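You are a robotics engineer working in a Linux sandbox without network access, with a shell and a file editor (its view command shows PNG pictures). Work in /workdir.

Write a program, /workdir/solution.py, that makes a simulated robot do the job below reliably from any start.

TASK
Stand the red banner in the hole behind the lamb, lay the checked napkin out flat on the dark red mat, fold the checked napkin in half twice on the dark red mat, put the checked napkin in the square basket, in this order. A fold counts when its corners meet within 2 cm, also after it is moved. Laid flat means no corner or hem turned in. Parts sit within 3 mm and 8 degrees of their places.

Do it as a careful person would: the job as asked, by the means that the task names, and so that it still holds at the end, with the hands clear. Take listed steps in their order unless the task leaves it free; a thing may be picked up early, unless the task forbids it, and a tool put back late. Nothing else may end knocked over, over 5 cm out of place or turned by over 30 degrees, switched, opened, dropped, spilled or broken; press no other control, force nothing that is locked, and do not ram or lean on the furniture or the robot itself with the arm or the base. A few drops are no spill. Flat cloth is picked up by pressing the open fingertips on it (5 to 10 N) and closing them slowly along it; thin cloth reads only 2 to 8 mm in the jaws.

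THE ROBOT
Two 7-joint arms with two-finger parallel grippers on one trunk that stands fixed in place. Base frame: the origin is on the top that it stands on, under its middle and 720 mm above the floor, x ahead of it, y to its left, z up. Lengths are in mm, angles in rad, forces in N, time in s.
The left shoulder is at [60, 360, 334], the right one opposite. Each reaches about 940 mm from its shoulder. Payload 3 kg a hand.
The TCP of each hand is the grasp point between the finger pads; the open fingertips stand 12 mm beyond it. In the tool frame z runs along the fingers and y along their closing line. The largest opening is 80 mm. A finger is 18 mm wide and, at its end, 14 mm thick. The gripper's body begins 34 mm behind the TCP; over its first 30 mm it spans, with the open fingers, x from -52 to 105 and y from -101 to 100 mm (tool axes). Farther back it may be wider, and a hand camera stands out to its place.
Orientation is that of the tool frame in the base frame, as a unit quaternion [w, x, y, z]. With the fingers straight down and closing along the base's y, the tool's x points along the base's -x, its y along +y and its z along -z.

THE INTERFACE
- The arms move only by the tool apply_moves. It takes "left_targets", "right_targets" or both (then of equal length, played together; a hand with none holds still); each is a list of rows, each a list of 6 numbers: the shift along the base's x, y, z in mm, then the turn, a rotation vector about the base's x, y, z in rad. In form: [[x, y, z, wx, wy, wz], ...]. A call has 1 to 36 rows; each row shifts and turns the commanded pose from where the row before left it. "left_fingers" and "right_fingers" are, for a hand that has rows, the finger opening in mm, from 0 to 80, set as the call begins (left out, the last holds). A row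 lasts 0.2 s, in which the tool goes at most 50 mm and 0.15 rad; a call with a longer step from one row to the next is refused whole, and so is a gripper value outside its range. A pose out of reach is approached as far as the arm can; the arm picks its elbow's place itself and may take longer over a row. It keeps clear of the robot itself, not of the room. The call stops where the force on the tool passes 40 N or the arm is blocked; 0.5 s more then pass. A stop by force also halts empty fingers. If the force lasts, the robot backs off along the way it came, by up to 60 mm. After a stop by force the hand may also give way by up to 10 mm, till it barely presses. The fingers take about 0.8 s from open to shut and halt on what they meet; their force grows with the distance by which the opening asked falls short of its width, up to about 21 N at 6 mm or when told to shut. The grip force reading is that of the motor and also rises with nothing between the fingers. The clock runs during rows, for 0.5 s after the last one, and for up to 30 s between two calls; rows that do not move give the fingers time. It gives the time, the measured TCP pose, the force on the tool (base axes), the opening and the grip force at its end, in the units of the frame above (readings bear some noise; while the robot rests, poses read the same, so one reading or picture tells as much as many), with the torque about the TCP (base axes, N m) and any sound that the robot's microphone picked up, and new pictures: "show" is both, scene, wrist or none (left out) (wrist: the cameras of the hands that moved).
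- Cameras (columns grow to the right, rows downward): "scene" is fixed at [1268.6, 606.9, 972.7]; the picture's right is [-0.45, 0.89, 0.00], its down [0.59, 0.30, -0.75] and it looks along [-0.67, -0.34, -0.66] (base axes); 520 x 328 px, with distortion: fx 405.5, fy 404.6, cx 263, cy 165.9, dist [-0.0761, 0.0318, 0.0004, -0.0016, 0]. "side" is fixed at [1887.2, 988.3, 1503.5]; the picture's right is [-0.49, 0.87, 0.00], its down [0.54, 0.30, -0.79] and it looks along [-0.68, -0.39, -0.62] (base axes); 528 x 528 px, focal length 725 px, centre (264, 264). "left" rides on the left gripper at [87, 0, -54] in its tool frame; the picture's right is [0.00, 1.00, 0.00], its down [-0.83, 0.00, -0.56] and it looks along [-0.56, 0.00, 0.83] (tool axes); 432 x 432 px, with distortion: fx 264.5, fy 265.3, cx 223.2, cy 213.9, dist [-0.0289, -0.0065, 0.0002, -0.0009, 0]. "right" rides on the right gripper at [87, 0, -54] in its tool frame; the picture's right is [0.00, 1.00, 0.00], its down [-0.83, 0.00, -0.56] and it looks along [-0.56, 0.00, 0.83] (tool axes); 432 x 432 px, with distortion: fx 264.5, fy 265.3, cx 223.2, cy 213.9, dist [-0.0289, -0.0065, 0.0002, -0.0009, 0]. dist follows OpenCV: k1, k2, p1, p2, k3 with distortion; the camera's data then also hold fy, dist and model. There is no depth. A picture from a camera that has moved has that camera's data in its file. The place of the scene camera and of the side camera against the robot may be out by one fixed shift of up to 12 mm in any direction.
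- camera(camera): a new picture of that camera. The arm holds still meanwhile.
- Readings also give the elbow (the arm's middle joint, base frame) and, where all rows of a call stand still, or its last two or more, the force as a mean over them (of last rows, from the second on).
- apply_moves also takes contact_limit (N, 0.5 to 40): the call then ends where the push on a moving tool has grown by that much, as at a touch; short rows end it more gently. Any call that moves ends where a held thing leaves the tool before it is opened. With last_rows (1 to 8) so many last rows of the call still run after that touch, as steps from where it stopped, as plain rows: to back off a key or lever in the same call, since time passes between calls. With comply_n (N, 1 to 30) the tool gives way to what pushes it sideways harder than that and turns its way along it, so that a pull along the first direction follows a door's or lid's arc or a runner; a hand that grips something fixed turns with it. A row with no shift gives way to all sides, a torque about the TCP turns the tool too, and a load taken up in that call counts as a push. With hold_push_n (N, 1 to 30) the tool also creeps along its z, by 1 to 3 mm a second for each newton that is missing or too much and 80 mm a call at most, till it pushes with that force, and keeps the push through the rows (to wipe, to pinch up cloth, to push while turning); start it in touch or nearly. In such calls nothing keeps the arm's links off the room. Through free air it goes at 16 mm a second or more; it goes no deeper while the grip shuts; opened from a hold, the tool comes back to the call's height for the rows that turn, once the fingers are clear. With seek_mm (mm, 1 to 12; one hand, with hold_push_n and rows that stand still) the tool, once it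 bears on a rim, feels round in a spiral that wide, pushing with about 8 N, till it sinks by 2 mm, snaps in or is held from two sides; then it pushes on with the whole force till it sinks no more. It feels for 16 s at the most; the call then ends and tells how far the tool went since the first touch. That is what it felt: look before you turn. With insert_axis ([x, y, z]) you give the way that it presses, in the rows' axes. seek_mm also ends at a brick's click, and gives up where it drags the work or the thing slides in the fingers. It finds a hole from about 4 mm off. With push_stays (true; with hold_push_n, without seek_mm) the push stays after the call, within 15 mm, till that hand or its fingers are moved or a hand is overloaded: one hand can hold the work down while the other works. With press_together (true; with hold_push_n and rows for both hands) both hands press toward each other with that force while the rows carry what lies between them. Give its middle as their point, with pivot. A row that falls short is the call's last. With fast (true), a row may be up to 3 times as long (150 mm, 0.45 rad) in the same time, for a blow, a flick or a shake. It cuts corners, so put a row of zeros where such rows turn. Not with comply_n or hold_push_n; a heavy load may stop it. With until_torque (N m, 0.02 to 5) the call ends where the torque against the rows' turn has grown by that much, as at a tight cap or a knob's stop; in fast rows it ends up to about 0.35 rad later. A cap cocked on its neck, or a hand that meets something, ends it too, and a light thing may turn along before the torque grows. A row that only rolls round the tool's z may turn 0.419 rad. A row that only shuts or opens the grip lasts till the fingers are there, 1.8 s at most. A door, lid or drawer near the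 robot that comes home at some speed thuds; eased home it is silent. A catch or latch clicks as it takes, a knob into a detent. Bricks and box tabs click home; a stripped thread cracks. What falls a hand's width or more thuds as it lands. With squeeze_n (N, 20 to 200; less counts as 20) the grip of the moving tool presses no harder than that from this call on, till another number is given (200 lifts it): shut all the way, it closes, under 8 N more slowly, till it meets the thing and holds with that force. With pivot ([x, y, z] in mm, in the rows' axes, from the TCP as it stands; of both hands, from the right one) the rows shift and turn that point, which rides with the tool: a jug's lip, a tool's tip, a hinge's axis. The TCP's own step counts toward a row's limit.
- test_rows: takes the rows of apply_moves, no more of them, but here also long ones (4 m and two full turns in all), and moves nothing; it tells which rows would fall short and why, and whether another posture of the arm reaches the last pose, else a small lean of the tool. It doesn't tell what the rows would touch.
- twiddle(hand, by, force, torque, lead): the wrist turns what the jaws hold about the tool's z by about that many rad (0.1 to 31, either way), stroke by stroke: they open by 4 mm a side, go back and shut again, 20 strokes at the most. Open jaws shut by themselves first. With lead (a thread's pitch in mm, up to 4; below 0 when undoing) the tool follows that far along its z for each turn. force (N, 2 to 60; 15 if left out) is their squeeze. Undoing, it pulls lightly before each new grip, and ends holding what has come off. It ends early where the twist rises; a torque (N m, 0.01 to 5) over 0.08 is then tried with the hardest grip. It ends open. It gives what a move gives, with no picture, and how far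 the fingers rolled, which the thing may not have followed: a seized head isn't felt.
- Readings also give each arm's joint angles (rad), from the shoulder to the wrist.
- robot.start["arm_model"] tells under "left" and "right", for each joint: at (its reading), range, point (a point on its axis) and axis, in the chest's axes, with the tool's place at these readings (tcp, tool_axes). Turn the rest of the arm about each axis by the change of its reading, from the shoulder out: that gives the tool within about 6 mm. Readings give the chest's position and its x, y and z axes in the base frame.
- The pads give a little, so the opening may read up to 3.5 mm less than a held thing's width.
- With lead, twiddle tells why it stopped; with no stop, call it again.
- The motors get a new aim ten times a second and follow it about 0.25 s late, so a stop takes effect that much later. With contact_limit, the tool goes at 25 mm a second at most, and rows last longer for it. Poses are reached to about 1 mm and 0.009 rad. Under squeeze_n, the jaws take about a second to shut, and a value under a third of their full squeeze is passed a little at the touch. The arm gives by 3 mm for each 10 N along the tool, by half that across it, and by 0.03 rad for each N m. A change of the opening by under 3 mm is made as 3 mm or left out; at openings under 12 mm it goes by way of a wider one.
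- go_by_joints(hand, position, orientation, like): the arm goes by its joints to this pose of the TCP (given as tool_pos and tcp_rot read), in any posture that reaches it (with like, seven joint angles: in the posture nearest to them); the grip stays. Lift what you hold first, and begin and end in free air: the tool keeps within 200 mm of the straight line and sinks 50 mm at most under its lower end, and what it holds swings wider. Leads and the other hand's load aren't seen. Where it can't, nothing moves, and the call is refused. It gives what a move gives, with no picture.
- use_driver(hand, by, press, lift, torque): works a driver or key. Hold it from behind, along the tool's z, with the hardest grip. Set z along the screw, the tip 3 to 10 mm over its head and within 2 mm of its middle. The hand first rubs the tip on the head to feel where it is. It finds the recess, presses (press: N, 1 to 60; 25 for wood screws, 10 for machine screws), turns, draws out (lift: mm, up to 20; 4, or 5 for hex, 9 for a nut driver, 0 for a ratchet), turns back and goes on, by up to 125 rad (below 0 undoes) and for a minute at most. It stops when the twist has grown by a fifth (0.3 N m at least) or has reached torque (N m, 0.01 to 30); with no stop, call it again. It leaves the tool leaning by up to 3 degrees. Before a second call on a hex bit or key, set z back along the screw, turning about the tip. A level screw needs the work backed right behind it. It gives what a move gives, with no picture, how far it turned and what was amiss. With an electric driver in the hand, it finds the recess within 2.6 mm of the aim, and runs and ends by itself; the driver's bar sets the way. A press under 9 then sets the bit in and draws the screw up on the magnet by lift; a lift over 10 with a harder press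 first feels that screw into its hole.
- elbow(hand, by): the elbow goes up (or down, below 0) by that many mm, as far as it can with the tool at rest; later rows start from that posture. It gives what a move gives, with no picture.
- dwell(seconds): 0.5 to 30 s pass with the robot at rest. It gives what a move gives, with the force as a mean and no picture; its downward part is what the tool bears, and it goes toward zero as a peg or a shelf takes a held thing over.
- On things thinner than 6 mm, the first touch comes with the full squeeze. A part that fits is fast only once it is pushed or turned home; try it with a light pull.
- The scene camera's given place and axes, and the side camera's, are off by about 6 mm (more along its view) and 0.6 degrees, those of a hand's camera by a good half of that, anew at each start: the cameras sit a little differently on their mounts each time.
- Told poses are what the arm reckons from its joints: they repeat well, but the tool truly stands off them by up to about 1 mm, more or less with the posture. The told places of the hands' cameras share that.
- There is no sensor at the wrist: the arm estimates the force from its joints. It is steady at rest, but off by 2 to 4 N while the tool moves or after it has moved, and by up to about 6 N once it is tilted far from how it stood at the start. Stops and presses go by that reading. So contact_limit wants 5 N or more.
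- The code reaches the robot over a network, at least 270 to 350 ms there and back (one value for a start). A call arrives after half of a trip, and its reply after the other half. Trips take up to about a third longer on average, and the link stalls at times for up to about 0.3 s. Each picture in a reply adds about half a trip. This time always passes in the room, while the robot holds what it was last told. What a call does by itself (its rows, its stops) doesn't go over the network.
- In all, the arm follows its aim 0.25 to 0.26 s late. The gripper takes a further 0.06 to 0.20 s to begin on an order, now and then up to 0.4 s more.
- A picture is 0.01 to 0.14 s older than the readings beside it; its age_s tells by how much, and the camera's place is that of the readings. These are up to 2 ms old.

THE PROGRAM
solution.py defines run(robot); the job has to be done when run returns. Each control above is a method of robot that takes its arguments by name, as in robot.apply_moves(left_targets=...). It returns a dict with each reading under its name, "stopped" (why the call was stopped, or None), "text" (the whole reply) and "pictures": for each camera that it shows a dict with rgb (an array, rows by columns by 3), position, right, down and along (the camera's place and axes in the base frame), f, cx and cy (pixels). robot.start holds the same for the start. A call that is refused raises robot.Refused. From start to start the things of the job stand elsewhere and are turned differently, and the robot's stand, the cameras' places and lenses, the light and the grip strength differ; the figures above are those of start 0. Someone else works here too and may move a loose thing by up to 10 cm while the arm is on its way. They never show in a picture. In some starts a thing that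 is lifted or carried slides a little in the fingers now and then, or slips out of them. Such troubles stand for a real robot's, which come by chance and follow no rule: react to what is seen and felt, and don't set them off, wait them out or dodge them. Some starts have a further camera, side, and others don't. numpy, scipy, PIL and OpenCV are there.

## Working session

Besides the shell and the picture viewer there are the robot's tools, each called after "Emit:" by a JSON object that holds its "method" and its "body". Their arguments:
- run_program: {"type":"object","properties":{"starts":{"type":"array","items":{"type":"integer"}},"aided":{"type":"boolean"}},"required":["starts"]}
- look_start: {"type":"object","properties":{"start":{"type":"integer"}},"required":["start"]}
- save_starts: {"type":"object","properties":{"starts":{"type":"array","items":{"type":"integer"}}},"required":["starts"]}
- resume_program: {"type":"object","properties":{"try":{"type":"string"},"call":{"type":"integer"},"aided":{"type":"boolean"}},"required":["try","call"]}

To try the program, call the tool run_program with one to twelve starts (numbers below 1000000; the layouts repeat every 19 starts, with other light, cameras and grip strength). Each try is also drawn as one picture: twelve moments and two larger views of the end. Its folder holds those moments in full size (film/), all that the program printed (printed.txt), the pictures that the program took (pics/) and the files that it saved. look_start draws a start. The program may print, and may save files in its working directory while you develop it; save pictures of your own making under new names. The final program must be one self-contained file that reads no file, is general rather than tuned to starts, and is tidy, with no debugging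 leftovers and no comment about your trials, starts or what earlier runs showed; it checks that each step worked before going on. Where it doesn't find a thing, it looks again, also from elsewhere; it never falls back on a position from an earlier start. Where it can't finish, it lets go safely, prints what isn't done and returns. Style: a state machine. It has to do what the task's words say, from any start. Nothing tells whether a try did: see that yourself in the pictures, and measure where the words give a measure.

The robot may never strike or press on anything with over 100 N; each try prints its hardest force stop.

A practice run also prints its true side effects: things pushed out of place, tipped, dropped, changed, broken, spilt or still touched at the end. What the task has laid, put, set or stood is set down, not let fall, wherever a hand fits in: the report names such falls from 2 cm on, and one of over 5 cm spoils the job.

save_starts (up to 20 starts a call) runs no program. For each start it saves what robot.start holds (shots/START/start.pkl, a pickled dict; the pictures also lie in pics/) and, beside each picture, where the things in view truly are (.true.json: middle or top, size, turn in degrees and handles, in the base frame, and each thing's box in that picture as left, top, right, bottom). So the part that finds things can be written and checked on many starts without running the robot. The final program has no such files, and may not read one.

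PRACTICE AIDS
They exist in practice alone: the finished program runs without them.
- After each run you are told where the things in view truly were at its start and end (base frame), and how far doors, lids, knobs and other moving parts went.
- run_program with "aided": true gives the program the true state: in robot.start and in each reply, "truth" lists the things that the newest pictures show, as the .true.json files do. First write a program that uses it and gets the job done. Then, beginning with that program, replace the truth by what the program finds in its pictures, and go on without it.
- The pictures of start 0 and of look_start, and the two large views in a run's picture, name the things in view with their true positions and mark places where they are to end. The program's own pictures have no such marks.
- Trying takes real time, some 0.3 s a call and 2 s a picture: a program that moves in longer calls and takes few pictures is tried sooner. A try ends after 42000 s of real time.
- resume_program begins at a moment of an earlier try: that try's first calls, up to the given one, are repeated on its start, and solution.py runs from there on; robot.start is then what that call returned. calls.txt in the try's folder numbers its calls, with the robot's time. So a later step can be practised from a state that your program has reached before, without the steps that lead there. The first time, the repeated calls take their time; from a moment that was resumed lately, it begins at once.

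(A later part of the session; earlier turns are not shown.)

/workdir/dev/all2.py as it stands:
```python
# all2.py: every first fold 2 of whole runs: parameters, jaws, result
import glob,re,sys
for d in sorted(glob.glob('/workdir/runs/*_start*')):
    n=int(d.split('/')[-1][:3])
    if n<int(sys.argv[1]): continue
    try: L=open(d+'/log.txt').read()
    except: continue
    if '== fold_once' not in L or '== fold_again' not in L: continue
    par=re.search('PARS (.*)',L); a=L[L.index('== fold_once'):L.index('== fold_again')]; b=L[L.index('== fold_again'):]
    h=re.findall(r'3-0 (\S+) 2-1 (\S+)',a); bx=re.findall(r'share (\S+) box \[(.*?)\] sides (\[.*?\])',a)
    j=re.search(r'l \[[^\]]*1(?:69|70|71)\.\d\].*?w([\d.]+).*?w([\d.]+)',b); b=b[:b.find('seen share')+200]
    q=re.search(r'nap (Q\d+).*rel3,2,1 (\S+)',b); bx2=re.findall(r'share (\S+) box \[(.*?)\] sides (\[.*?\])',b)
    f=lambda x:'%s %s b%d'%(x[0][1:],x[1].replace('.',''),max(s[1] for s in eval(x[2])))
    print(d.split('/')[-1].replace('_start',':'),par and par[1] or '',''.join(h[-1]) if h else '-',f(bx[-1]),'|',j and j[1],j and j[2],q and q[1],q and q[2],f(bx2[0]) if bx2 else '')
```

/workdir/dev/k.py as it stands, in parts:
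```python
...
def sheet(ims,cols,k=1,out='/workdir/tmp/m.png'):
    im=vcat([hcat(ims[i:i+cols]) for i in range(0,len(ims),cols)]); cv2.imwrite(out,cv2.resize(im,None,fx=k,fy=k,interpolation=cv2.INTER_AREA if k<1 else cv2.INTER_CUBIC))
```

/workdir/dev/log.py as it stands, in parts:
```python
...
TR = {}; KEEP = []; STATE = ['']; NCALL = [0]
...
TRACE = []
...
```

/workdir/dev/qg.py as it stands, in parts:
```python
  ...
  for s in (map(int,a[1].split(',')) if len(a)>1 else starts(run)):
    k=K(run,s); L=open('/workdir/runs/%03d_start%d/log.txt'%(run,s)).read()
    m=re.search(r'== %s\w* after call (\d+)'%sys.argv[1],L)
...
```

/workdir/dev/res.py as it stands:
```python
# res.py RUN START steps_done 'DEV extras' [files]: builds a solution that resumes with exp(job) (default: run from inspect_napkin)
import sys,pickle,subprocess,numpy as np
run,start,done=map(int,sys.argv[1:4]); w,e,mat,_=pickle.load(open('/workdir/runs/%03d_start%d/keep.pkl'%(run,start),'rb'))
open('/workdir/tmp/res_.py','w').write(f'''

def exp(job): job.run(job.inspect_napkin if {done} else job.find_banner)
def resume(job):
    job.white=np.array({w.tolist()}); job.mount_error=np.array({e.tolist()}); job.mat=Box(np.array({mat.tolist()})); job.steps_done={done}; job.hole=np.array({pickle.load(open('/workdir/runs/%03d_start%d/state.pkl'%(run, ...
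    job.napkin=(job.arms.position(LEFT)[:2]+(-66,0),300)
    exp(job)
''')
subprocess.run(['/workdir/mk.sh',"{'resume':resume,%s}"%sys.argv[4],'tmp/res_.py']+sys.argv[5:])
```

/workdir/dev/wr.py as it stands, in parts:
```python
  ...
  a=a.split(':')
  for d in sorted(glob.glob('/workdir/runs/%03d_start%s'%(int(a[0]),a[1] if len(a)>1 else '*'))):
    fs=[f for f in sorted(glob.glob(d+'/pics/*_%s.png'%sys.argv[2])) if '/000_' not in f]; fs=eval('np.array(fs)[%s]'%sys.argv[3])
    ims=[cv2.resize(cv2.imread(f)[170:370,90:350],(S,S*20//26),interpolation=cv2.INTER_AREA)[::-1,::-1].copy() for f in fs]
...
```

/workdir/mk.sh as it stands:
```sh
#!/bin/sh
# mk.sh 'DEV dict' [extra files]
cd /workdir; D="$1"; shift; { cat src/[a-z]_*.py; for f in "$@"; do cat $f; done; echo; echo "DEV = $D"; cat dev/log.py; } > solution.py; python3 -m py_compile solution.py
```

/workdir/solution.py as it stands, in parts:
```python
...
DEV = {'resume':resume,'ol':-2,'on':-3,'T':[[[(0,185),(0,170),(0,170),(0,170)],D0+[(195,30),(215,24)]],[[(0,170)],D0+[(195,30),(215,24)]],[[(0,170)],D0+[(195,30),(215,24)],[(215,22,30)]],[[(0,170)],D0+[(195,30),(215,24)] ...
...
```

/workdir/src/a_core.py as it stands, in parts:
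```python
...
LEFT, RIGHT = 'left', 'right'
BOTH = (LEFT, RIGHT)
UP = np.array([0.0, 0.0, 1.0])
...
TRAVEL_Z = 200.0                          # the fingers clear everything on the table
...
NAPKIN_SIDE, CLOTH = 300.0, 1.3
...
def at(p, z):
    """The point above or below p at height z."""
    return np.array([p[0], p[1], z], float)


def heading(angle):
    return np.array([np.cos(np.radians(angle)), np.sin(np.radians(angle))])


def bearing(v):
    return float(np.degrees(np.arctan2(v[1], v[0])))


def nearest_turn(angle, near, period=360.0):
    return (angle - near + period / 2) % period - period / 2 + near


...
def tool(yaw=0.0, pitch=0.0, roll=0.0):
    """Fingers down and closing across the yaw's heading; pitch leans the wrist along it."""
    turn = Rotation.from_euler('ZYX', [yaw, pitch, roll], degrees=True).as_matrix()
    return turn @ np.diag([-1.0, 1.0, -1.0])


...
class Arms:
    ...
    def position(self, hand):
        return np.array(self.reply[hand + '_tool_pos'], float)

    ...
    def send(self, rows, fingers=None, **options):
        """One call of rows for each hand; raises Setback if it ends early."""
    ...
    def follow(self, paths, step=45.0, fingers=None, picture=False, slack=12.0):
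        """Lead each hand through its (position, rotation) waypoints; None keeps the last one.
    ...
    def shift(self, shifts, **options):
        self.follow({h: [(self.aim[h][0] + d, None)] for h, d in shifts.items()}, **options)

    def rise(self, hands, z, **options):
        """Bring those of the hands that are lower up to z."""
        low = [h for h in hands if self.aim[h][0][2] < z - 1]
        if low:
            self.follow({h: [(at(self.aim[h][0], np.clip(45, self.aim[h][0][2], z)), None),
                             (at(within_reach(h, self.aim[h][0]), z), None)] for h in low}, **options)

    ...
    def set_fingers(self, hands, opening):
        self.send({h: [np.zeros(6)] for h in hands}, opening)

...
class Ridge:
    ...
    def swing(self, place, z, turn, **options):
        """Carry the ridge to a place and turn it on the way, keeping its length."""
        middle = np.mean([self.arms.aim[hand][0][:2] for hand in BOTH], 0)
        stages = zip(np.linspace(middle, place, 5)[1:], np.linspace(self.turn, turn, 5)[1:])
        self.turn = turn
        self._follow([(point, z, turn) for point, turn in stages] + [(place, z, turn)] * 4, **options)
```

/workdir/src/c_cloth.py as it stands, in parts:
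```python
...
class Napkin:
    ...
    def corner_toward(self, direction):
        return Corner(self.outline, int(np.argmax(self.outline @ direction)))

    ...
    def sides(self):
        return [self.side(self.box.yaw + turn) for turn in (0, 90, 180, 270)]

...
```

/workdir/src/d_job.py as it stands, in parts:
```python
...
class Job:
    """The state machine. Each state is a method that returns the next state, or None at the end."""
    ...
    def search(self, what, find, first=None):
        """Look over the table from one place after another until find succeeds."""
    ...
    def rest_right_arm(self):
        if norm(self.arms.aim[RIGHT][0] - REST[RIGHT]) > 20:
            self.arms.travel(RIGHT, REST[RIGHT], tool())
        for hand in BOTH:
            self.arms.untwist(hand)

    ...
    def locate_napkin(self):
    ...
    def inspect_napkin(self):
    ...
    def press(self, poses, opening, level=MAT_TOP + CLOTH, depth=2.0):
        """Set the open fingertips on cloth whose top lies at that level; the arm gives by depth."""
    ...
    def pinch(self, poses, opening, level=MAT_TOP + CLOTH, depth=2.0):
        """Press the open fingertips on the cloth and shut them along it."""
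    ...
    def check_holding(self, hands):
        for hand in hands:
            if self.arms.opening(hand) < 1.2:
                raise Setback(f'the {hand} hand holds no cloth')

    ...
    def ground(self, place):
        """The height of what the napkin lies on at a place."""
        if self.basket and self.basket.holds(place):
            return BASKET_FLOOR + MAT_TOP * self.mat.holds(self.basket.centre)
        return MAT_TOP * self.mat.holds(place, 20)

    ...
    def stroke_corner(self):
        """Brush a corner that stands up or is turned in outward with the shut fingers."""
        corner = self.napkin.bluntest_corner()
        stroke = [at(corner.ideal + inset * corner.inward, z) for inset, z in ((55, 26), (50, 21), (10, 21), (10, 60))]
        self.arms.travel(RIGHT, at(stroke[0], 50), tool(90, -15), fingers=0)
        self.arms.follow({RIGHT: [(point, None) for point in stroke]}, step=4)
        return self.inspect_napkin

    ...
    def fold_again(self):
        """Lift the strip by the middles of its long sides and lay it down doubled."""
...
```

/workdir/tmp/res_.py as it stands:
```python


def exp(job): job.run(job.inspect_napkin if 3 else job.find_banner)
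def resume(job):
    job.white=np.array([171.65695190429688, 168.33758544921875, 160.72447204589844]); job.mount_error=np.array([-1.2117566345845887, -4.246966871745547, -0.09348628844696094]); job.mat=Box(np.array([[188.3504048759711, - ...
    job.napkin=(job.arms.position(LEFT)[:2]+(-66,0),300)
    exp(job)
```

```bash
cd /workdir; cat > dev/x47.py <<'E'

def peek(self, tag):
    arms = self.arms; o = arms.reply
    arms.send({LEFT: [np.zeros(6)]}, show='scene')
    C = np.array(TR['checked napkin']['own_corners']); a = 45
    M = np.array([at(heading(a), 0), at(heading(a + 90), 0), UP]); m = (arms.position(LEFT) + arms.position(RIGHT)) / 2
    print(tag, 'c0(%d,%d)' % tuple((M @ (C[0] - m))[:2]), ''.join('(%d,%d)' % tuple(np.round(M @ (C[i] - C[0]))[:2]) for i in (3, 2, 1)), 't%d' % TR['checked napkin']['top_z'])
def lead(ridge, start, facing, W, step=14, **o):
    P = {h: [] for h in BOTH}
    for w in W:
        ahead, z, roll, aside, turn, tilt = (list(w) + [0, 0, 0, 0])[:6]
        mid = start + ahead * heading(facing) + aside * heading(facing + 90)
        R = Rotation.from_rotvec(np.radians(roll) * at(heading(facing + 90), 0)).as_matrix()
        for h, back, s in zip(BOTH, (0, 180), (1, -1)):
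            half = ridge.length / 2 + 1; half = np.sqrt(half ** 2 - tilt ** 2 / 4)
            P[h].append((at(mid - half * heading(ridge.turn + turn + back), z + s * tilt / 2), R @ tool(ridge.turn + turn + back, ridge.pitch)))
    ridge.arms.follow(P, step=step, **o)
def lay(self, ridge, start, facing, drop=150.0):
    self.arms.rise(BOTH, drop + 20, step=18)
    ridge.swing(start, drop + 20, nearest_turn(facing + 90, -45, 180), step=20); peek(self, 'hang w%.1f,%.1f' % tuple(map(self.arms.opening, BOTH)))
    for W in DEV['T']:
        lead(ridge, start, facing, W); peek(self, str(W[-1]).replace(' ', ''))
    with suppress(Slipped): self.arms.set_fingers(BOTH, DEV.get('open', 20))
    for W in DEV['U']:
        lead(ridge, start, facing, W, step=8, picture=True); peek(self, 'o' + str(W[-1]).replace(' ', ''))
    self.arms.rise(BOTH, TRAVEL_Z, step=25)
D0 = [(10, 155), (70, 132), (120, 100), (165, 58)]
def exp(self):
    Job.lay_doubled = lay
    self.rest_right_arm(); self.napkin = self.locate_napkin(); self.fold_again(); self.inspect_napkin()
E
python3 dev/res.py 130 222 3 "'ol':-2,'on':-3,'T':[[(10,155),(70,132,10),(120,100,20)],[(165,70,30)],[(195,55,30)]],'U':[[(195,55,30)],[(235,50,30)]]" dev/x47.py
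```

```text
(no output)
```

Emit:
{"method": "resume_program", "body": {"try": "130_start222", "call": 70, "aided": true}}

```text
start 222: the program ran to its end; ended at 290 s after 28 calls; force stops 0; side effects: none; picture: runs/140_start222/film.png
truly, at the start (base frame, mm): plaster lamb middle [285.0, 226.0, 40.0], turned -171.0 degrees; easter banner middle [445.0, 206.0, 73.0], turned -69.0 degrees; checked napkin middle [599.0, 322.0, 11.0], its own corners [[504.0, 440.0, 1.0], [507.0, 224.0, 1.0], [690.0, 192.0, 1.0], [683.0, 427.0, 1.0]], 48% lying open; dark red mat top [447.0, -157.0, 4.0], turned -90.0 degrees; square basket top [361.0, 413.0, 5.0], turned -90.0 degrees; square basket middle [361.0, 413.0, 15.0], turned -90.0 degrees; dark red mat middle [447.0, -157.0, 2.0], turned -90.0 degrees; white egg middle [546.0, 742.0, 71.0], turned 0.0 degrees; banner block middle [435.0, 232.0, 12.0], turned -69.0 degrees; white egg middle [494.0, 794.0, 71.0], turned 0.0 degrees
truly, at the end (base frame, mm): plaster lamb middle [286.0, 226.0, 40.0], turned -171.0 degrees; easter banner middle [355.0, 222.0, 71.0], turned -24.0 degrees; checked napkin middle [430.0, -148.0, 11.0], its own corners [[331.0, -129.0, 5.0], [330.0, -144.0, 6.0], [331.0, -151.0, 5.0], [329.0, -142.0, 5.0]], 28% lying open; dark red mat top [447.0, -157.0, 4.0], turned -90.0 degrees; square basket top [361.0, 413.0, 5.0], turned -90.0 degrees; dark red mat middle [447.0, -157.0, 2.0], turned -90.0 degrees; small t-shirt middle [369.0, -584.0, 52.0], its own corners (two of the hem, then the upper outer ends) [[479.0, -559.0, 55.0], [476.0, -634.0, 49.0], [397.0, -651.0, 51.0], [400.0, -521.0, 52.0]], the middle of its top edge [480.0, -582.0, 51.0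], 29% lying open; folded t-shirt middle [376.0, -582.0, 31.0], turned -89.0 degrees; folded t-shirt middle [387.0, -589.0, 10.0], turned -91.0 degrees; banner block middle [436.0, 232.0, 12.0], turned -69.0 degrees
hang w2.8,1.8 c0(3,70) (0,-3)(-13,-17)(-11,-13) t174
(120,100,20) c0(-81,75) (-16,-7)(-20,-16)(-16,-11) t103
(165,70,30) c0(-108,77) (-11,-8)(-16,-16)(-10,-10) t73
(195,55,30) c0(-118,78) (-11,-8)(-16,-17)(-10,-11) t58
o(195,55,30) c0(-117,77) (-11,-8)(-16,-16)(-11,-10) t45
o(235,50,30) c0(-156,77) (-11,-8)(-16,-16)(-11,-10) t29
above exception, another exception occurred:

Traceback (most recent call last):
  File "solution.py", line 1465, in run
    if 'resume' in DEV: DEV['resume'](job)
                        ~~~~~~~~~~~~~^^^^^
  File "solution.py", line 1359, in resume
    exp(job)
    ~~~^^^^^
  File "solution.py", line 1389, in exp
    self.rest_right_arm(); self.napkin = self.locate_napkin(); self.fold_again(); self.inspect_napkin()
                                                                                  ~~~~~~~~~~~~~~~~~~~^^
  File "solution.py", line 1448, in g
    TRACE.append('[%s]' % (_short() + (_rel(np.array(TR['checked napkin']['own_corners'])) if TR and self.history[-2] in ('fold_again', 'draw_into_basket', 'return_basket') else '')))
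                                                                                                     ~~~~~~~~~~~~^^^^
IndexError: list index out of range

fold Ul Ur t=290 real 155
```

```bash
cd /workdir; cat runs/135_start226/printed.txt; sed -i "s/if TR and self.history\[-2\] in/if TR and self.history[-2:][0] in/" dev/log.py; cd dev; python3 - <<'E'
from k import *
fs=sorted(glob.glob('/workdir/runs/140_start222/pics/*.png')); print([f.split('/')[-1] for f in fs])
L=[f for f in fs if 'left' in f][-3:]; R=[f for f in fs if 'right' in f][-2:]
sheet([cv2.imread(f)[::-1,::-1] for f in L+R],3)
E
```

```text
nap 639,111,5 340,95,5 346,-203,5 642,-192,5 top12 open1.00 d01,23,03,
up L275.0 c0 (161,-7,-149) c1 (-138,12,-148) 3-0 (-12,0,4) 2-1 (-4,-5,0)
0 L276.2 c0 (160,-1,-148) c1 (-138,13,-148) 3-0 (-12,-5,3) 2-1 (-2,-7,0)
4 L278.5 c0 (160,-1,-148) c1 (-138,12,-148) 3-0 (-14,-7,2) 2-1 (-1,-9,1)
-6 L270.6 c0 (160,-14,-148) c1 (-138,14,-148) 3-0 (-12,2,4) 2-1 (-5,-5,0)
-14 L262.7 c0 (160,-15,-147) c1 (-138,16,-147) 3-0 (-13,-2,4) 2-1 (-5,-11,-1)
-24 L252.6 c0 (159,-9,-148) c1 (-136,13,-147) 3-0 (-18,-12,5) 2-1 (-6,-8,-1)
0 L276.7 c0 (160,-1,-149) c1 (-138,12,-148) 3-0 (-12,-6,3) 2-1 (-2,-8,-1)
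turned L275.8 c0 (160,-2,-148) c1 (-137,13,-148) 3-0 (-21,-16,3) 2-1 (-2,-10,0)
back L276.4 c0 (160,1,-149) c1 (-138,13,-148) 3-0 (-12,-8,3) 2-1 (-3,-7,-1)
70,132 L269.0 c0 (160,60,-127) c1 (-138,59,-127) 3-0 (-9,-27,0) 2-1 (-6,-8,0)
120,100 L269.5 c0 (159,97,-96) c1 (-140,92,-95) 3-0 (-5,-17,0) 2-1 (-5,-4,0)
165,58 L269.1 c0 (159,126,-54) c1 (-142,121,-53) 3-0 (-6,-12,0) 2-1 (-5,-4,0)
195,30 L269.1 c0 (160,134,-25) c1 (-142,133,-24) 3-0 (-6,-12,0) 2-1 (-5,-5,-1)
225,22 L269.2 c0 (161,135,-17) c1 (-142,135,-16) 3-0 (-8,-8,0) 2-1 (-6,-2,0)
free L269.5 c0 (161,144,-195) c1 (-141,144,-194) 3-0 (-8,-9,0) 2-1 (-7,-2,0)
fold t=260 real 242
['100_left.png', '101_left.png', '102_left.png', '113_scene.png', '115_scene.png', '117_scene.png', '119_scene.png', '121_left.png', '121_right.png', '122_scene.png', '123_left.png', '123_right.png', '124_scene.png', '131_left.png']
```

View /workdir/tmp/m.png

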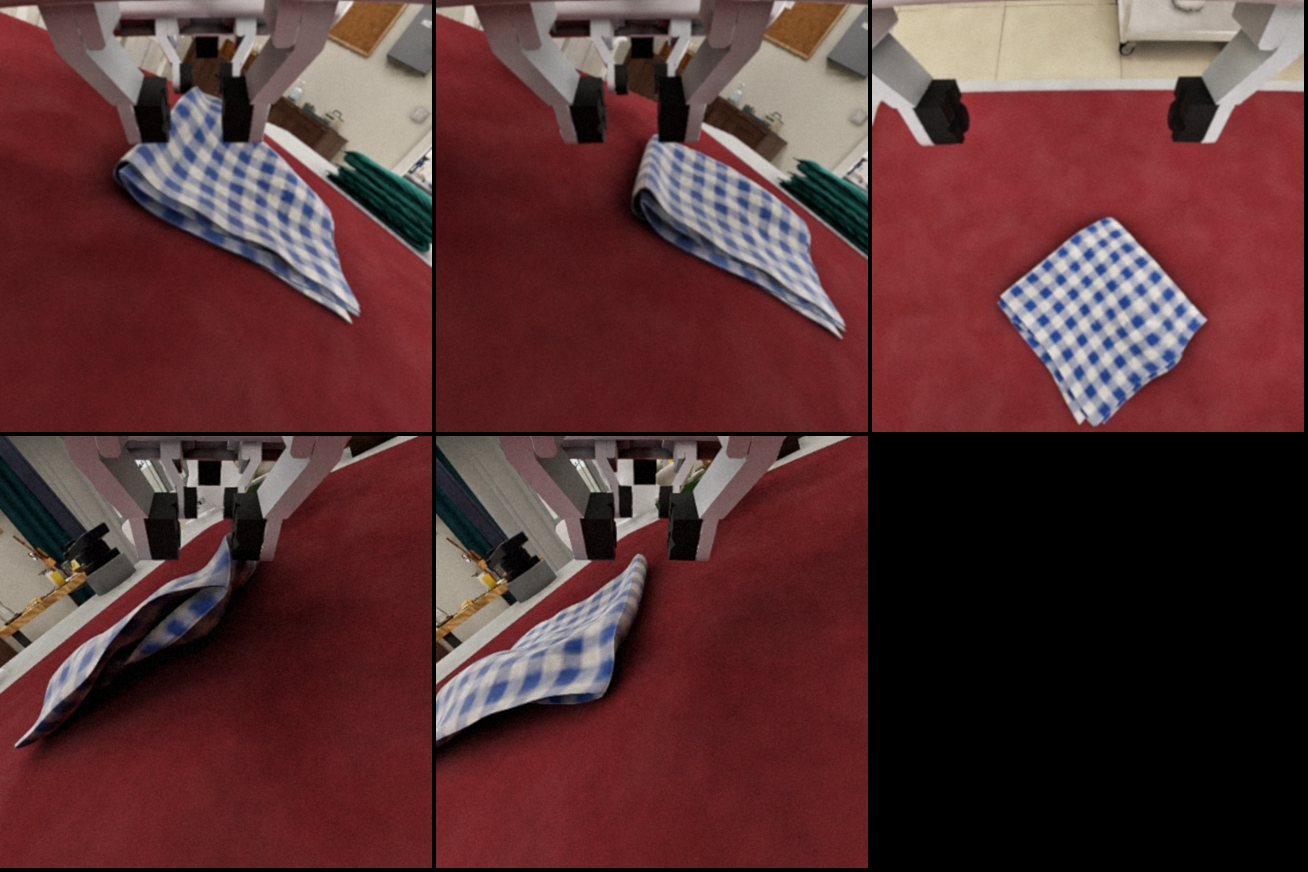

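```bash
cd /workdir; cat > dev/seq.py <<'E'
# seq.py FIRST [LAST]: corner offsets after each state from fold 2 on
import glob,re,sys
for d in sorted(glob.glob('/workdir/runs/*_start*')):
    n=int(d.split('/')[-1][:3])
    if n<int(sys.argv[1]) or n>int((sys.argv+[999])[2]): continue
    try: L=open(d+'/log.txt').read()
    except: continue
    out=[];cur=None
    for l in L.split('\n'):
        m=re.match(r'== (\w+)',l)
        if m and not m[1].startswith('inspect'): out.append([m[1][:4],None])
        m=re.search(r'nap (Q\d+).*rel3,2,1 (\S+)',l)
        if m and out: out[-1][1]=m[1]+m[2]
    out=[o for o in out if o[1] and o[0] not in ('brin',)]
    if len(out)>1: print(d.split('/')[-1].replace('_start',':'),*[a+' '+b for a,b in out])
E
python3 dev/seq.py 121
```

```text
123:217 fold Q41(-28,-11,0)(-28,-30,1)(-25,-26,1) nip_ Q35(-23,-8,0)(-25,-24,1)(-23,-17,2) draw Q42(-21,-9,0)(-23,-36,1)(-8,-19,2) nip_ Q32(-13,0,6)(-18,-28,2)(-6,-11,7) retu Q34(-12,-4,7)(-12,-32,2)(-3,-14,7)
123:218 fold Q28(-7,-17,0)(-9,-26,6)(-5,-19,5) nip_ Q23(-8,-13,6)(-12,-21,2)(-10,-14,5) draw Q43(0,-13,2)(0,-41,7)(0,-41,13)
123:220 fold Q53(-21,2,1)(-40,-35,0)(-45,-26,0) draw Q26(-19,-1,0)(-4,-20,2)(6,4,5) retu Q24(-19,1,0)(-6,-18,2)(2,5,5)
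123:221 fold Q22(-8,-12,0)(-15,-16,3)(-9,-13,3) nip_ Q10(-4,-3,-4)(-4,-3,4)(-1,0,6) draw Q10(2,-5,0)(1,-6,5)(7,-6,5)
130:222 fold Q22(-4,-9,0)(-11,-20,1)(-6,-16,2) nip_ Q9(-1,-6,-2)(-3,-8,-4)(-3,-7,-3) draw Q23(1,-9,-1)(-5,-21,-3)(-4,-23,-2) nip_ Q13(1,-5,-3)(-1,-11,-7)(-4,-12,-6) retu Q14(1,-5,-3)(-1,-13,-6)(-4,-13,-6)
130:223 fold Q17(-6,-4,0)(-11,12,0)(-8,13,1) draw Q8(2,-8,1)(0,-1,2)(4,-1,3) retu Q8(2,-8,1)(0,-1,2)(3,0,3)
130:225 fold Q50(16,16,0)(14,42,0)(30,41,2) draw Q48(13,11,0)(6,42,0)(22,43,1) retu Q48(13,12,-1)(3,43,-1)(19,45,0)
130:226 fold Q15(-4,-4,0)(-8,-13,3)(-4,-9,3) draw Q12(1,-6,1)(-2,-12,2)(-3,-11,3) retu Q12(1,-6,1)(1,-13,2)(1,-12,3) retu Q13(0,-6,1)(-2,-13,2)(-3,-12,3)
130:227 fold Q18(0,-7,1)(-6,-18,1)(-3,-16,4) draw Q22(3,-8,1)(2,-22,1)(6,-20,4) retu Q22(3,-9,1)(3,-22,1)(6,-20,4)
130:228 fold Q24(-4,-8,0)(-11,-22,1)(-6,-21,10) nip_ Q13(-5,-5,1)(-6,-6,1)(-1,-4,13) draw Q14(-6,-6,2)(-6,-6,2)(-3,-4,14) draw Q15(-5,-6,2)(-6,-7,2)(-2,-5,14)
130:229 fold Q18(-8,-17,0)(-11,-11,3)(-4,-9,12) nip_ Q17(-5,-11,-4)(-7,1,6)(-7,0,10) draw Q13(-1,-13,-2)(-1,-12,6)(0,-10,7) retu Q13(0,-13,-2)(1,-12,6)(2,-9,7)
134:230 fold Q19(-17,10,0)(-18,8,1)(-13,-4,2) draw Q32(-18,9,0)(-18,2,1)(-1,-18,0) draw Q34(-18,11,0)(-18,4,1)(-1,-19,0) draw Q34(-19,11,0)(-20,4,1)(-2,-19,0) draw Q35(-22,12,0)(-23,4,1)(-5,-19,0) draw Q35(-24,11,0)(-25,4,1)(-7,-20,0)
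134:231 fold Q37(-28,23,0)(-27,13,0)(-33,16,1) draw Q51(-16,33,0)(-18,18,0)(-1,-17,0) retu Q51(-14,33,0)(-17,19,0)(-3,-17,0)
134:232 fold Q23(-20,13,0)(-17,6,0)(-12,-9,0) draw Q39(-15,21,0)(-15,18,1)(-1,-16,0) nip_ Q29(-14,21,0)(-15,18,1)(-6,-7,4) retu Q29(-14,22,0)(-15,19,1)(-7,-6,4)
134:233 fold Q29(-23,18,0)(-20,7,0)(-18,-4,0) draw Q35(-15,28,0)(-16,23,1)(-4,-6,0) retu Q35(-13,28,0)(-14,24,1)(-3,-6,0)
134:234 fold Q38(-13,19,1)(8,-13,0)(-6,-15,0) draw Q57(-15,19,4)(12,-13,0)(15,-30,0) draw Q71(-8,21,2)(15,-23,0)(21,-42,22) nip_ Q54(4,-2,2)(16,-25,0)(13,-53,0) retu Q51(3,1,3)(20,-21,0)(23,-46,0)
134:235 fold Q39(-27,17,0)(1,-10,0)(-16,-11,0) draw Q39(-13,26,1)(8,-7,0)(-10,-6,0) retu Q39(-13,26,1)(9,-7,0)(-9,-6,0)
136:236 fold Q20(-14,-12,0)(-16,0,0)(-19,6,0) nip_ Q27(-13,-12,0)(-14,4,3)(-13,12,13) draw Q33(-6,-13,0)(-8,4,1)(-6,20,5) nip_ Q35(-6,-11,0)(0,15,3)(0,20,18) retu Q36(-5,-11,0)(-2,15,2)(-2,21,17)
136:237 fold Q19(-16,-10,0)(-19,-5,0)(-17,5,0) nip_ Q23(-13,-5,0)(-17,2,2)(-22,7,3) draw Q24(-5,-5,0)(-8,5,0)(-9,19,0) nip_ Q30(-4,-5,1)(-3,13,0)(-4,25,0) retu Q29(-4,-5,1)(-5,12,0)(-6,24,0)
136:238 fold Q19(-14,-7,0)(-17,0,0)(-16,10,0) nip_ Q22(-8,-3,0)(-11,7,1)(-10,19,5) draw Q15(-1,-5,1)(-1,-2,1)(-1,9,7) nip_ Q12(2,-2,1)(-1,1,2)(-2,8,5) retu Q18(-2,-6,0)(-7,-3,3)(-6,11,5) retu Q18(-2,-6,0)(-6,-2,3)(-3,12,5)
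136:239 fold Q17(-7,-14,0)(-9,-6,0)(-14,2,0) nip_ Q22(-1,-6,0)(-4,4,4)(-10,14,7) draw Q47(1,-7,0)(2,-4,4)(18,38,0) nip_ Q32(1,-7,0)(2,-4,1)(7,25,0) retu Q32(1,-6,0)(2,-3,1)(9,25,0)
136:240 fold Q15(-10,-9,0)(-9,5,0)(-10,7,0) nip_ Q18(-5,-9,0)(-8,6,3)(-9,10,2) draw Q62(-2,-11,1)(-6,7,2)(19,48,0)
136:241 fold Q23(-14,-16,0)(-16,-2,0)(-13,8,0) nip_ Q33(-13,-13,0)(-9,7,3)(-9,19,9) draw Q37(-10,-18,0)(-13,0,0)(-12,20,4) nip_ Q40(-12,-17,-1)(-11,12,2)(-11,22,12) retu Q41(-11,-17,0)(-13,11,1)(-13,23,10)
137:242 fold Q17(-6,-9,0)(-13,6,0)(-11,8,1) draw Q14(0,-8,1)(-1,6,1)(-1,6,2)
137:243 fold Q16(-8,-4,0)(-15,8,0)(-10,7,1) draw Q13(-4,-8,0)(-8,4,0)(-6,3,2)
137:244 fold Q34(-1,-13,0)(-6,14,2)(10,11,22) draw Q26(-2,-18,0)(-1,6,2)(8,-7,22)
137:245 fold Q44(7,7,0)(4,41,0)(18,40,2) draw Q48(15,8,0)(11,37,0)(31,37,2)
137:246 fold Q65(-15,39,0)(-16,63,0)(-23,1,1) draw Q70(4,49,0)(4,71,0)(-13,12,1)
137:247 fold Q36(-3,-23,0)(-11,4,2)(-6,13,10) draw Q28(1,-28,1)(-7,-6,4)(-4,-4,12)
137:248 fold Q30(-1,-16,0)(-7,-17,1)(16,-3,16) nip_ Q18(2,-15,-5)(-4,-16,-3)(7,-1,-1) draw Q29(7,-18,-3)(1,-18,-3)(16,7,1) nip_ Q30(1,-21,-4)(3,-17,4)(7,8,-4)
137:249 fold Q37(4,4,0)(4,35,0)(18,33,1) draw Q40(16,3,0)(13,27,0)(29,28,1) nip_ Q38(16,4,1)(13,31,0)(24,30,6)
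137:250 fold Q20(-8,-6,0)(-11,13,1)(-6,12,2) draw Q17(1,-7,1)(-1,11,1)(3,8,2)
```

```bash
cd /workdir; python3 dev/all2.py 106 | grep -vE "^13[0-9]" | cut -c1-150; grep -n -A4 "def fold_again" tmp/src_114/d_job.py tmp/src_106/d_job.py | grep -E "grip"
```

```text
106:196 {low:0} (-7,-7,0)(-6,-2,-1) .497 311 156 b5 | 2.8 2.0 Q16 (-6,-15,0) .256 159 162 b10
106:197 {low:1} (-7,-6,0)(-7,0,-11) .493 312 156 b6 | 2.7 1.9 Q16 (-6,-14,0) .257 160 154 b10
106:198 {low:0} (-8,-5,0)(-5,-2,-4) .496 311 155 b5 | 3.0 2.0 Q20 (-6,-9,0) .265 161 168 b11
106:199 {low:1} (-7,-8,0)(-1,-7,-1) .494 312 154 b6 | 4.2 1.9 Q20 (0,-6,1) .258 159 159 b9
106:200 {low:0} (-6,-8,0)(-5,-3,-8) .495 312 155 b6 | 2.2 1.8 Q20 (-6,-6,0) .256 156 163 b10
106:201 {low:1} (-11,-4,0)(-4,-5,0) .495 313 154 b7 | 2.9 2.4 Q17 (-2,-10,1) .261 161 156 b4
106:202 {low:0} (-8,-6,0)(-4,-5,-4) .491 312 154 b8 | 2.2 1.9 Q13 (-2,-5,0) .256 160 156 b9
106:204 {low:0} (-9,-7,0)(-4,-3,0) .492 312 154 b6 | 2.7 1.9 Q22 (-5,-9,0) .265 160 166 b12
106:205 {low:1} (-7,-8,0)(-6,-3,-9) .496 312 154 b6 | 2.3 1.8 Q21 (-4,-8,0) .265 159 168 b10
106:206 {low:0} (-7,-7,0)(-4,-2,0) .491 311 155 b6 | 4.2 1.9 None None .491 310 155 b6
106:207 {low:1} (-9,-7,0)(-4,-5,-5) .497 312 155 b7 | 2.2 1.8 Q25 (-6,-10,0) .260 157 165 b17
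112:208  (-9,-7,0)(-5,-2,-7) .495 312 155 b6 | 2.4 1.6 Q20 (-6,-2,0)(-16,13,0)(-11,11,7) .251 157 151 b11
112:209  (-3,-16,0)(-5,-2,-4) .491 312 154 b13 | 2.7 1.9 Q22 (-6,-15,1)(-9,8,0)(-4,3,9) .261 161 154 b6
112:210  (-17,14,0)(-18,-6,1) .491 321 154 b22 | 2.1 1.7 Q46 (9,30,0)(1,28,2)(23,40,0) .254 166 152 b15
112:211  (-9,-5,0)(-4,-5,0) .496 312 155 b7 | 2.4 1.8 Q18 (-6,-11,0)(-15,6,0)(-10,6,1) .258 161 151 b9
112:212  (-3,-13,0)(-9,1,-18) .488 311 155 b10 | 2.4 1.8 Q21 (-6,-6,0)(-13,11,0)(-5,4,19) .259 162 152 b9
112:213  (-8,-7,0)(-8,-1,-11) .492 312 154 b6 | 3.1 2.0 Q24 (-4,-10,1)(-8,-9,3)(12,-1,15) .262 164 154 b10
112:214  (-9,-7,0)(-10,-1,-6) .500 312 156 b5 | 2.4 3.3 Q17 (-5,-13,1)(-16,-1,2)(-6,-1,9) .263 155 161 b4
112:215  (-7,-7,0)(-3,-2,-3) .490 310 154 b5 | 1.9 1.9 Q70 (-7,62,0)(-13,69,1)(-15,45,4) .249 155 163 b19
123:216 {rot:1} - .489 315 154 b8 | 2.2 1.8 Q60 (-32,-5,0)(-33,-28,1)(-41,-44,2) .273 163 177 b29
123:217 {rot:1,on:-1} - .492 315 155 b8 | 2.6 1.7 Q41 (-28,-11,0)(-28,-30,1)(-25,-26,1) .271 162 176 b26
123:218 {rot:0} (-5,-7,0)(-1,-3,0) .493 312 154 b6 | 4.0 2.2 Q28 (-7,-17,0)(-9,-26,6)(-5,-19,5) .270 159 171 b15
123:219 {rot:1} - .493 314 155 b8 | 2.9 1.9 Q32 (-32,-8,0)(-5,-4,2)(-15,-9,2) .270 172 153 b8
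123:220 {rot:1,on:-1} - .494 316 154 b7 | 1.9 1.9 None None .424 290 165 b27
123:221 {rot:0} (-9,-6,0)(-4,-2,-1) .492 311 155 b6 | 2.2 1.9 Q22 (-8,-12,0)(-15,-16,3)(-9,-13,3) .262 159 161 b15
tmp/src_114/d_job.py-439-        grip, _ = hems.middle_grip(PAR('il',4), PAR('ol',2))
tmp/src_114/d_job.py-440-        opposite = grip + PAR('len',124) * left_of(hems.along) - PAR('on',5) * hems.along
tmp/src_106/d_job.py-439-        grip, _ = hems.middle_grip(PAR('il',4), PAR('ol',2))
tmp/src_106/d_job.py-440-        opposite = grip + PAR('len',124) * left_of(hems.along) - PAR('on',1) * hems.along
```

```bash
cd /workdir/dev; python3 iv.py 137:242,243,244,247,248 260 0:5; for s in 242 243 244 247 248; do grep -E "^ +nap [0-9]|^== (fet|spr|smo|fold)" ../runs/137_start$s/log.txt | awk '{ if ($1=="==") printf "%s@%s ", substr($2,1,4),$5; else printf "[%s] ", $3}' | cut -c1-200; echo; done
```

```text
[507,224,1] fetc@23 [453,-3,5] spre@31 [331,99,5] smoo@48 [340,96,5] fold@56 fold@71 

[507,224,1] fetc@22 [437,-27,5] spre@30 [328,97,5] smoo@47 [336,95,5] fold@55 fold@69 

[507,224,1] fetc@24 [388,-24,5] spre@32 [340,88,25] smoo@49 [358,91,26] fold@57 fold@71 

[507,224,1] fetc@22 [418,13,5] spre@30 [340,81,18] smoo@47 [352,76,18] fold@55 fold@69 

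[507,224,1] fetc@22 [397,11,5] spre@30 [339,79,19] smoo@49 [353,66,19] fold@57 fold@71 
```

View /workdir/tmp/m.png

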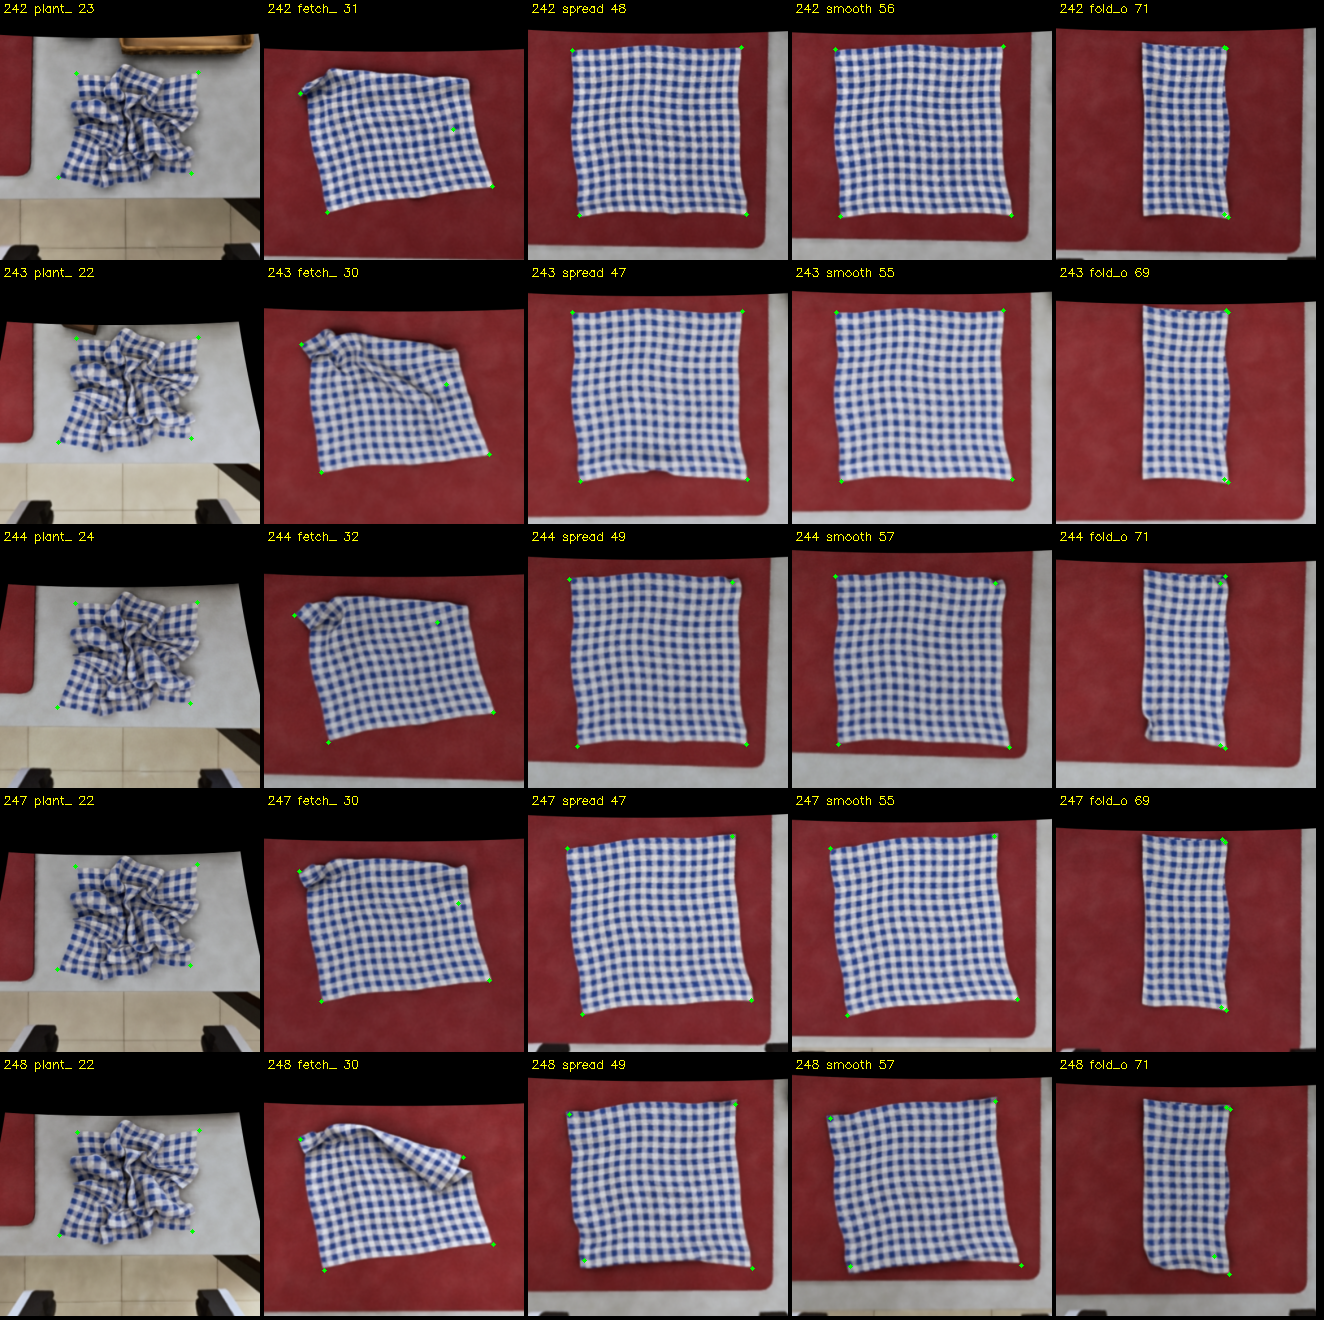

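```bash
cd /workdir; cat > dev/x48.py <<'E'

def exp(self):
    def see(tag):
        self.rest_right_arm(); self.napkin = self.locate_napkin()
        print(tag, TR['checked napkin']['own_corners'][1], ['%.0f' % s.first.blunt for s in self.napkin.sides()])
    see('start')
    self.stroke_corner(); see('stroke')
    for hold in (1, 8):
        c = self.napkin.corner_toward(heading(135))
        self.press({RIGHT: (c.ideal + 18 * c.inward, tool(90))}, 0)
        self.arms.robot.dwell(seconds=hold); see('press%d' % hold)
E
python3 dev/res.py 137 244 1 "" dev/x48.py
```

```text
(no output)
```

Emit:
{"method": "resume_program", "body": {"try": "137_start244", "call": 57, "aided": true}}

```text
start 244: the program ran to its end; ended at 247 s after 19 calls; force stops 0; side effects: none; picture: runs/141_start244/film.png
truly, at the start (base frame, mm): plaster lamb middle [229.0, 228.0, 40.0], turned -163.0 degrees; easter banner middle [341.0, 224.0, 73.0], turned -95.0 degrees; checked napkin middle [599.0, 322.0, 11.0], its own corners [[504.0, 440.0, 1.0], [507.0, 224.0, 1.0], [690.0, 192.0, 1.0], [683.0, 427.0, 1.0]], 48% lying open; dark red mat top [404.0, -149.0, 4.0], turned -91.0 degrees; square basket top [361.0, 413.0, 5.0], turned -90.0 degrees; square basket middle [361.0, 413.0, 15.0], turned -90.0 degrees; dye bowl middle [290.0, 750.0, 80.0], turned 0.0 degrees; white egg middle [546.0, 742.0, 71.0], turned 0.0 degrees; white egg middle [494.0, 794.0, 71.0], turned 0.0 degrees; dark red mat middle [404.0, -149.0, 2.0], turned -91.0 degrees; boiled egg tray middle [520.0, 820.0, 50.0], turned 90.0 degrees; white egg middle [546.0, 846.0, 71.0], turned 0.0 degrees; banner block middle [343.0, 251.0, 12.0], turned -95.0 degrees
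truly, at the end (base frame, mm): plaster lamb middle [228.0, 228.0, 40.0], turned -163.0 degrees; easter banner middle [294.0, 227.0, 71.0], turned -33.0 degrees; checked napkin middle [492.0, -45.0, 5.0], its own corners [[647.0, 115.0, 5.0], [350.0, 102.0, 15.0], [346.0, -192.0, 5.0], [643.0, -188.0, 5.0]], 100% lying open; dark red mat top [404.0, -149.0, 4.0], turned -91.0 degrees; square basket top [361.0, 413.0, 5.0], turned -90.0 degrees; small t-shirt middle [369.0, -584.0, 52.0], its own corners (two of the hem, then the upper outer ends) [[479.0, -559.0, 55.0], [476.0, -634.0, 49.0], [397.0, -651.0, 51.0], [400.0, -521.0, 52.0]], the middle of its top edge [480.0, -582.0, 51.0], 29% lying open; folded t-shirt middle [376.0, -582.0, 31.0], turned -89.0 degrees; folded t-shirt middle [387.0, -589.0, 10.0], turned -91.0 degrees; dark red mat middle [404.0, -149.0, 2.0], turned -91.0 degrees
start [358.0, 91.0, 26.0] ['4', '3', '10', '3']
stroke [351.0, 102.0, 16.0] ['4', '3', '3', '3']
press1 [350.0, 102.0, 14.0] ['4', '3', '2', '3']
press8 [350.0, 102.0, 15.0] ['4', '3', '3', '4']
stro Ur t=246 real 92
```

```bash
cd /workdir; cat > dev/x49.py <<'E'

def fetch_napkin(self):
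    arms, napkin = self.arms, self.napkin
    corner = napkin.corner_toward(heading(-45))
    place = corner.point + 38 * corner.ahead + 20 * corner.behind
    level = self.ground(place) + CLOTH
    self.pinch({LEFT: (place, tool(nearest_turn(bearing(corner.ahead) - 90, -30, 180)))}, 50, level)
    arms.rise([LEFT], 50, step=10)
    self.check_holding([LEFT])
    y = self.mat.centre[1] + 150
    for x, dy, z, yaw in DEV['P']:
        arms.follow({LEFT: [((x, y + dy, z), tool(yaw))]}, step=DEV.get('step', 25))
        if DEV.get('peek'): arms.send({LEFT: [np.zeros(6)]}, show='both'); TRACE.append('%d,%d,%d' % tuple(TR['checked napkin']['own_corners'][1]))
    arms.shift({LEFT: (10, 7, -23)}, step=25)
    arms.set_fingers([LEFT], 30)
    self.napkin, self.trailing = (np.array([480, y - 100]), 450), 0
    return self.inspect_napkin
Job.fetch_napkin = fetch_napkin
E
python3 dev/res.py 137 244 1 "'peek':1,'stop':{'spread_napkin':1,'shake_out_napkin':1,'open_napkin':1},'P':[(750,150,150,0),(735,95,150,0),(720,40,150,-10),(680,-30,140,-20),(640,-100,130,-30),(520,-200,90,-40),(370,-260,45,-50)]" dev/x49.py; cat > dev/wv.py <<'E'
# wv.py RUN cam slice size [per row]: whole pictures of one camera, upright
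from k import *
S=int(sys.argv[4]); ims=[]
for a in sys.argv[1].split(','):
  a=a.split(':')
  for d in sorted(glob.glob('/workdir/runs/%03d_start%s'%(int(a[0]),a[1] if len(a)>1 else '*'))):
    fs=[f for f in sorted(glob.glob(d+'/pics/*_%s.png'%sys.argv[2])) if '/000_' not in f]; fs=eval('np.array(fs)[%s]'%sys.argv[3])
    for f in fs:
        im=cv2.imread(f); im=im[90:290,120:360] if sys.argv[2]=='scene' else im[::-1,::-1]
        im=cv2.resize(im,(S,S*im.shape[0]//im.shape[1]),interpolation=cv2.INTER_AREA); cv2.putText(im,a[0]+' '+d[-3:]+' '+f.split('/')[-1][:3],(3,12),0,0.4,(0,255,255),1); ims.append(im)
sheet(ims,1400//(S+4))
E
```

```text
(no output)
```

Emit:
{"method": "resume_program", "body": {"try": "137_start244", "call": 24, "aided": true}}

```text
start 244: the program ran to its end; ended at 115 s after 23 calls; force stops 0; side effects: none; picture: runs/142_start244/film.png
truly, at the start (base frame, mm): plaster lamb middle [229.0, 228.0, 40.0], turned -163.0 degrees; easter banner middle [341.0, 224.0, 73.0], turned -95.0 degrees; checked napkin middle [599.0, 322.0, 11.0], its own corners [[504.0, 440.0, 1.0], [507.0, 224.0, 1.0], [690.0, 192.0, 1.0], [683.0, 427.0, 1.0]], 48% lying open; dark red mat top [404.0, -149.0, 4.0], turned -91.0 degrees; square basket top [361.0, 413.0, 5.0], turned -90.0 degrees; square basket middle [361.0, 413.0, 15.0], turned -90.0 degrees; dye bowl middle [290.0, 750.0, 80.0], turned 0.0 degrees; white egg middle [546.0, 742.0, 71.0], turned 0.0 degrees; white egg middle [494.0, 794.0, 71.0], turned 0.0 degrees; dark red mat middle [404.0, -149.0, 2.0], turned -91.0 degrees; boiled egg tray middle [520.0, 820.0, 50.0], turned 90.0 degrees; white egg middle [546.0, 846.0, 71.0], turned 0.0 degrees; banner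 block middle [343.0, 251.0, 12.0], turned -95.0 degrees
truly, at the end (base frame, mm): plaster lamb middle [228.0, 228.0, 40.0], turned -163.0 degrees; easter banner middle [294.0, 227.0, 71.0], turned -33.0 degrees; checked napkin middle [471.0, -153.0, 8.0], its own corners [[605.0, 7.0, 5.0], [520.0, -76.0, 5.0], [367.0, -298.0, 6.0], [591.0, -290.0, 5.0]], 73% lying open; dark red mat top [404.0, -149.0, 4.0], turned -91.0 degrees; square basket top [361.0, 413.0, 5.0], turned -90.0 degrees; small t-shirt middle [369.0, -584.0, 52.0], its own corners (two of the hem, then the upper outer ends) [[479.0, -559.0, 55.0], [476.0, -634.0, 49.0], [397.0, -651.0, 51.0], [400.0, -521.0, 52.0]], the middle of its top edge [480.0, -582.0, 51.0], 29% lying open; folded t-shirt middle [376.0, -582.0, 31.0], turned -89.0 degrees; folded t-shirt middle [387.0, -589.0, 10.0], turned -91.0 degrees; dark red mat middle [404.0, -149.0, 2.0], turned -91.0 degrees
[0.48] 571,149,1 578,148,1 590,148,1 620,148,1 641,87,5 597,1,5 520,-76,5 fetc [0.73] t=115 real 93
```

```bash
cd /workdir/dev; python3 wv.py 142 left -8: 270
```

```text
(no output)
```

View /workdir/tmp/m.png

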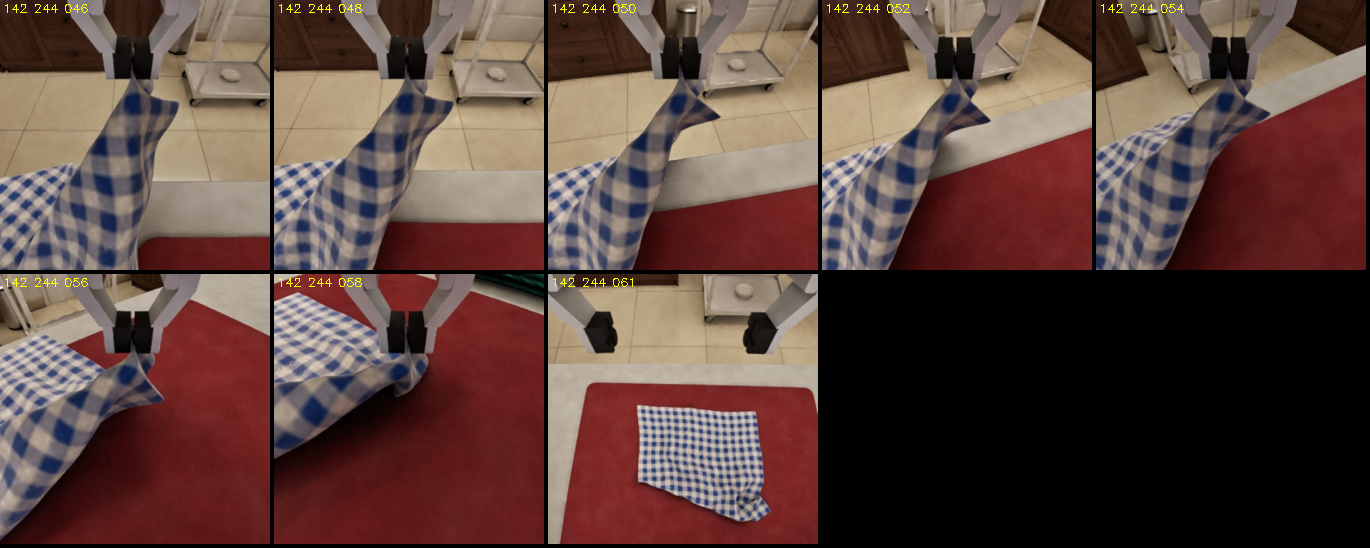

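```bash
cd /workdir; python3 dev/res.py 137 244 1 "'peek':1,'stop':{'fold_once':1,'shake_out_napkin':1,'open_napkin':1},'P':[(680,220,270,0),(680,120,280,0),(680,40,280,-10),(660,-40,210,-20),(610,-120,130,-30),(520,-190,80,-40),(370,-240,45,-50)]" dev/x49.py
```

```text
(no output)
```

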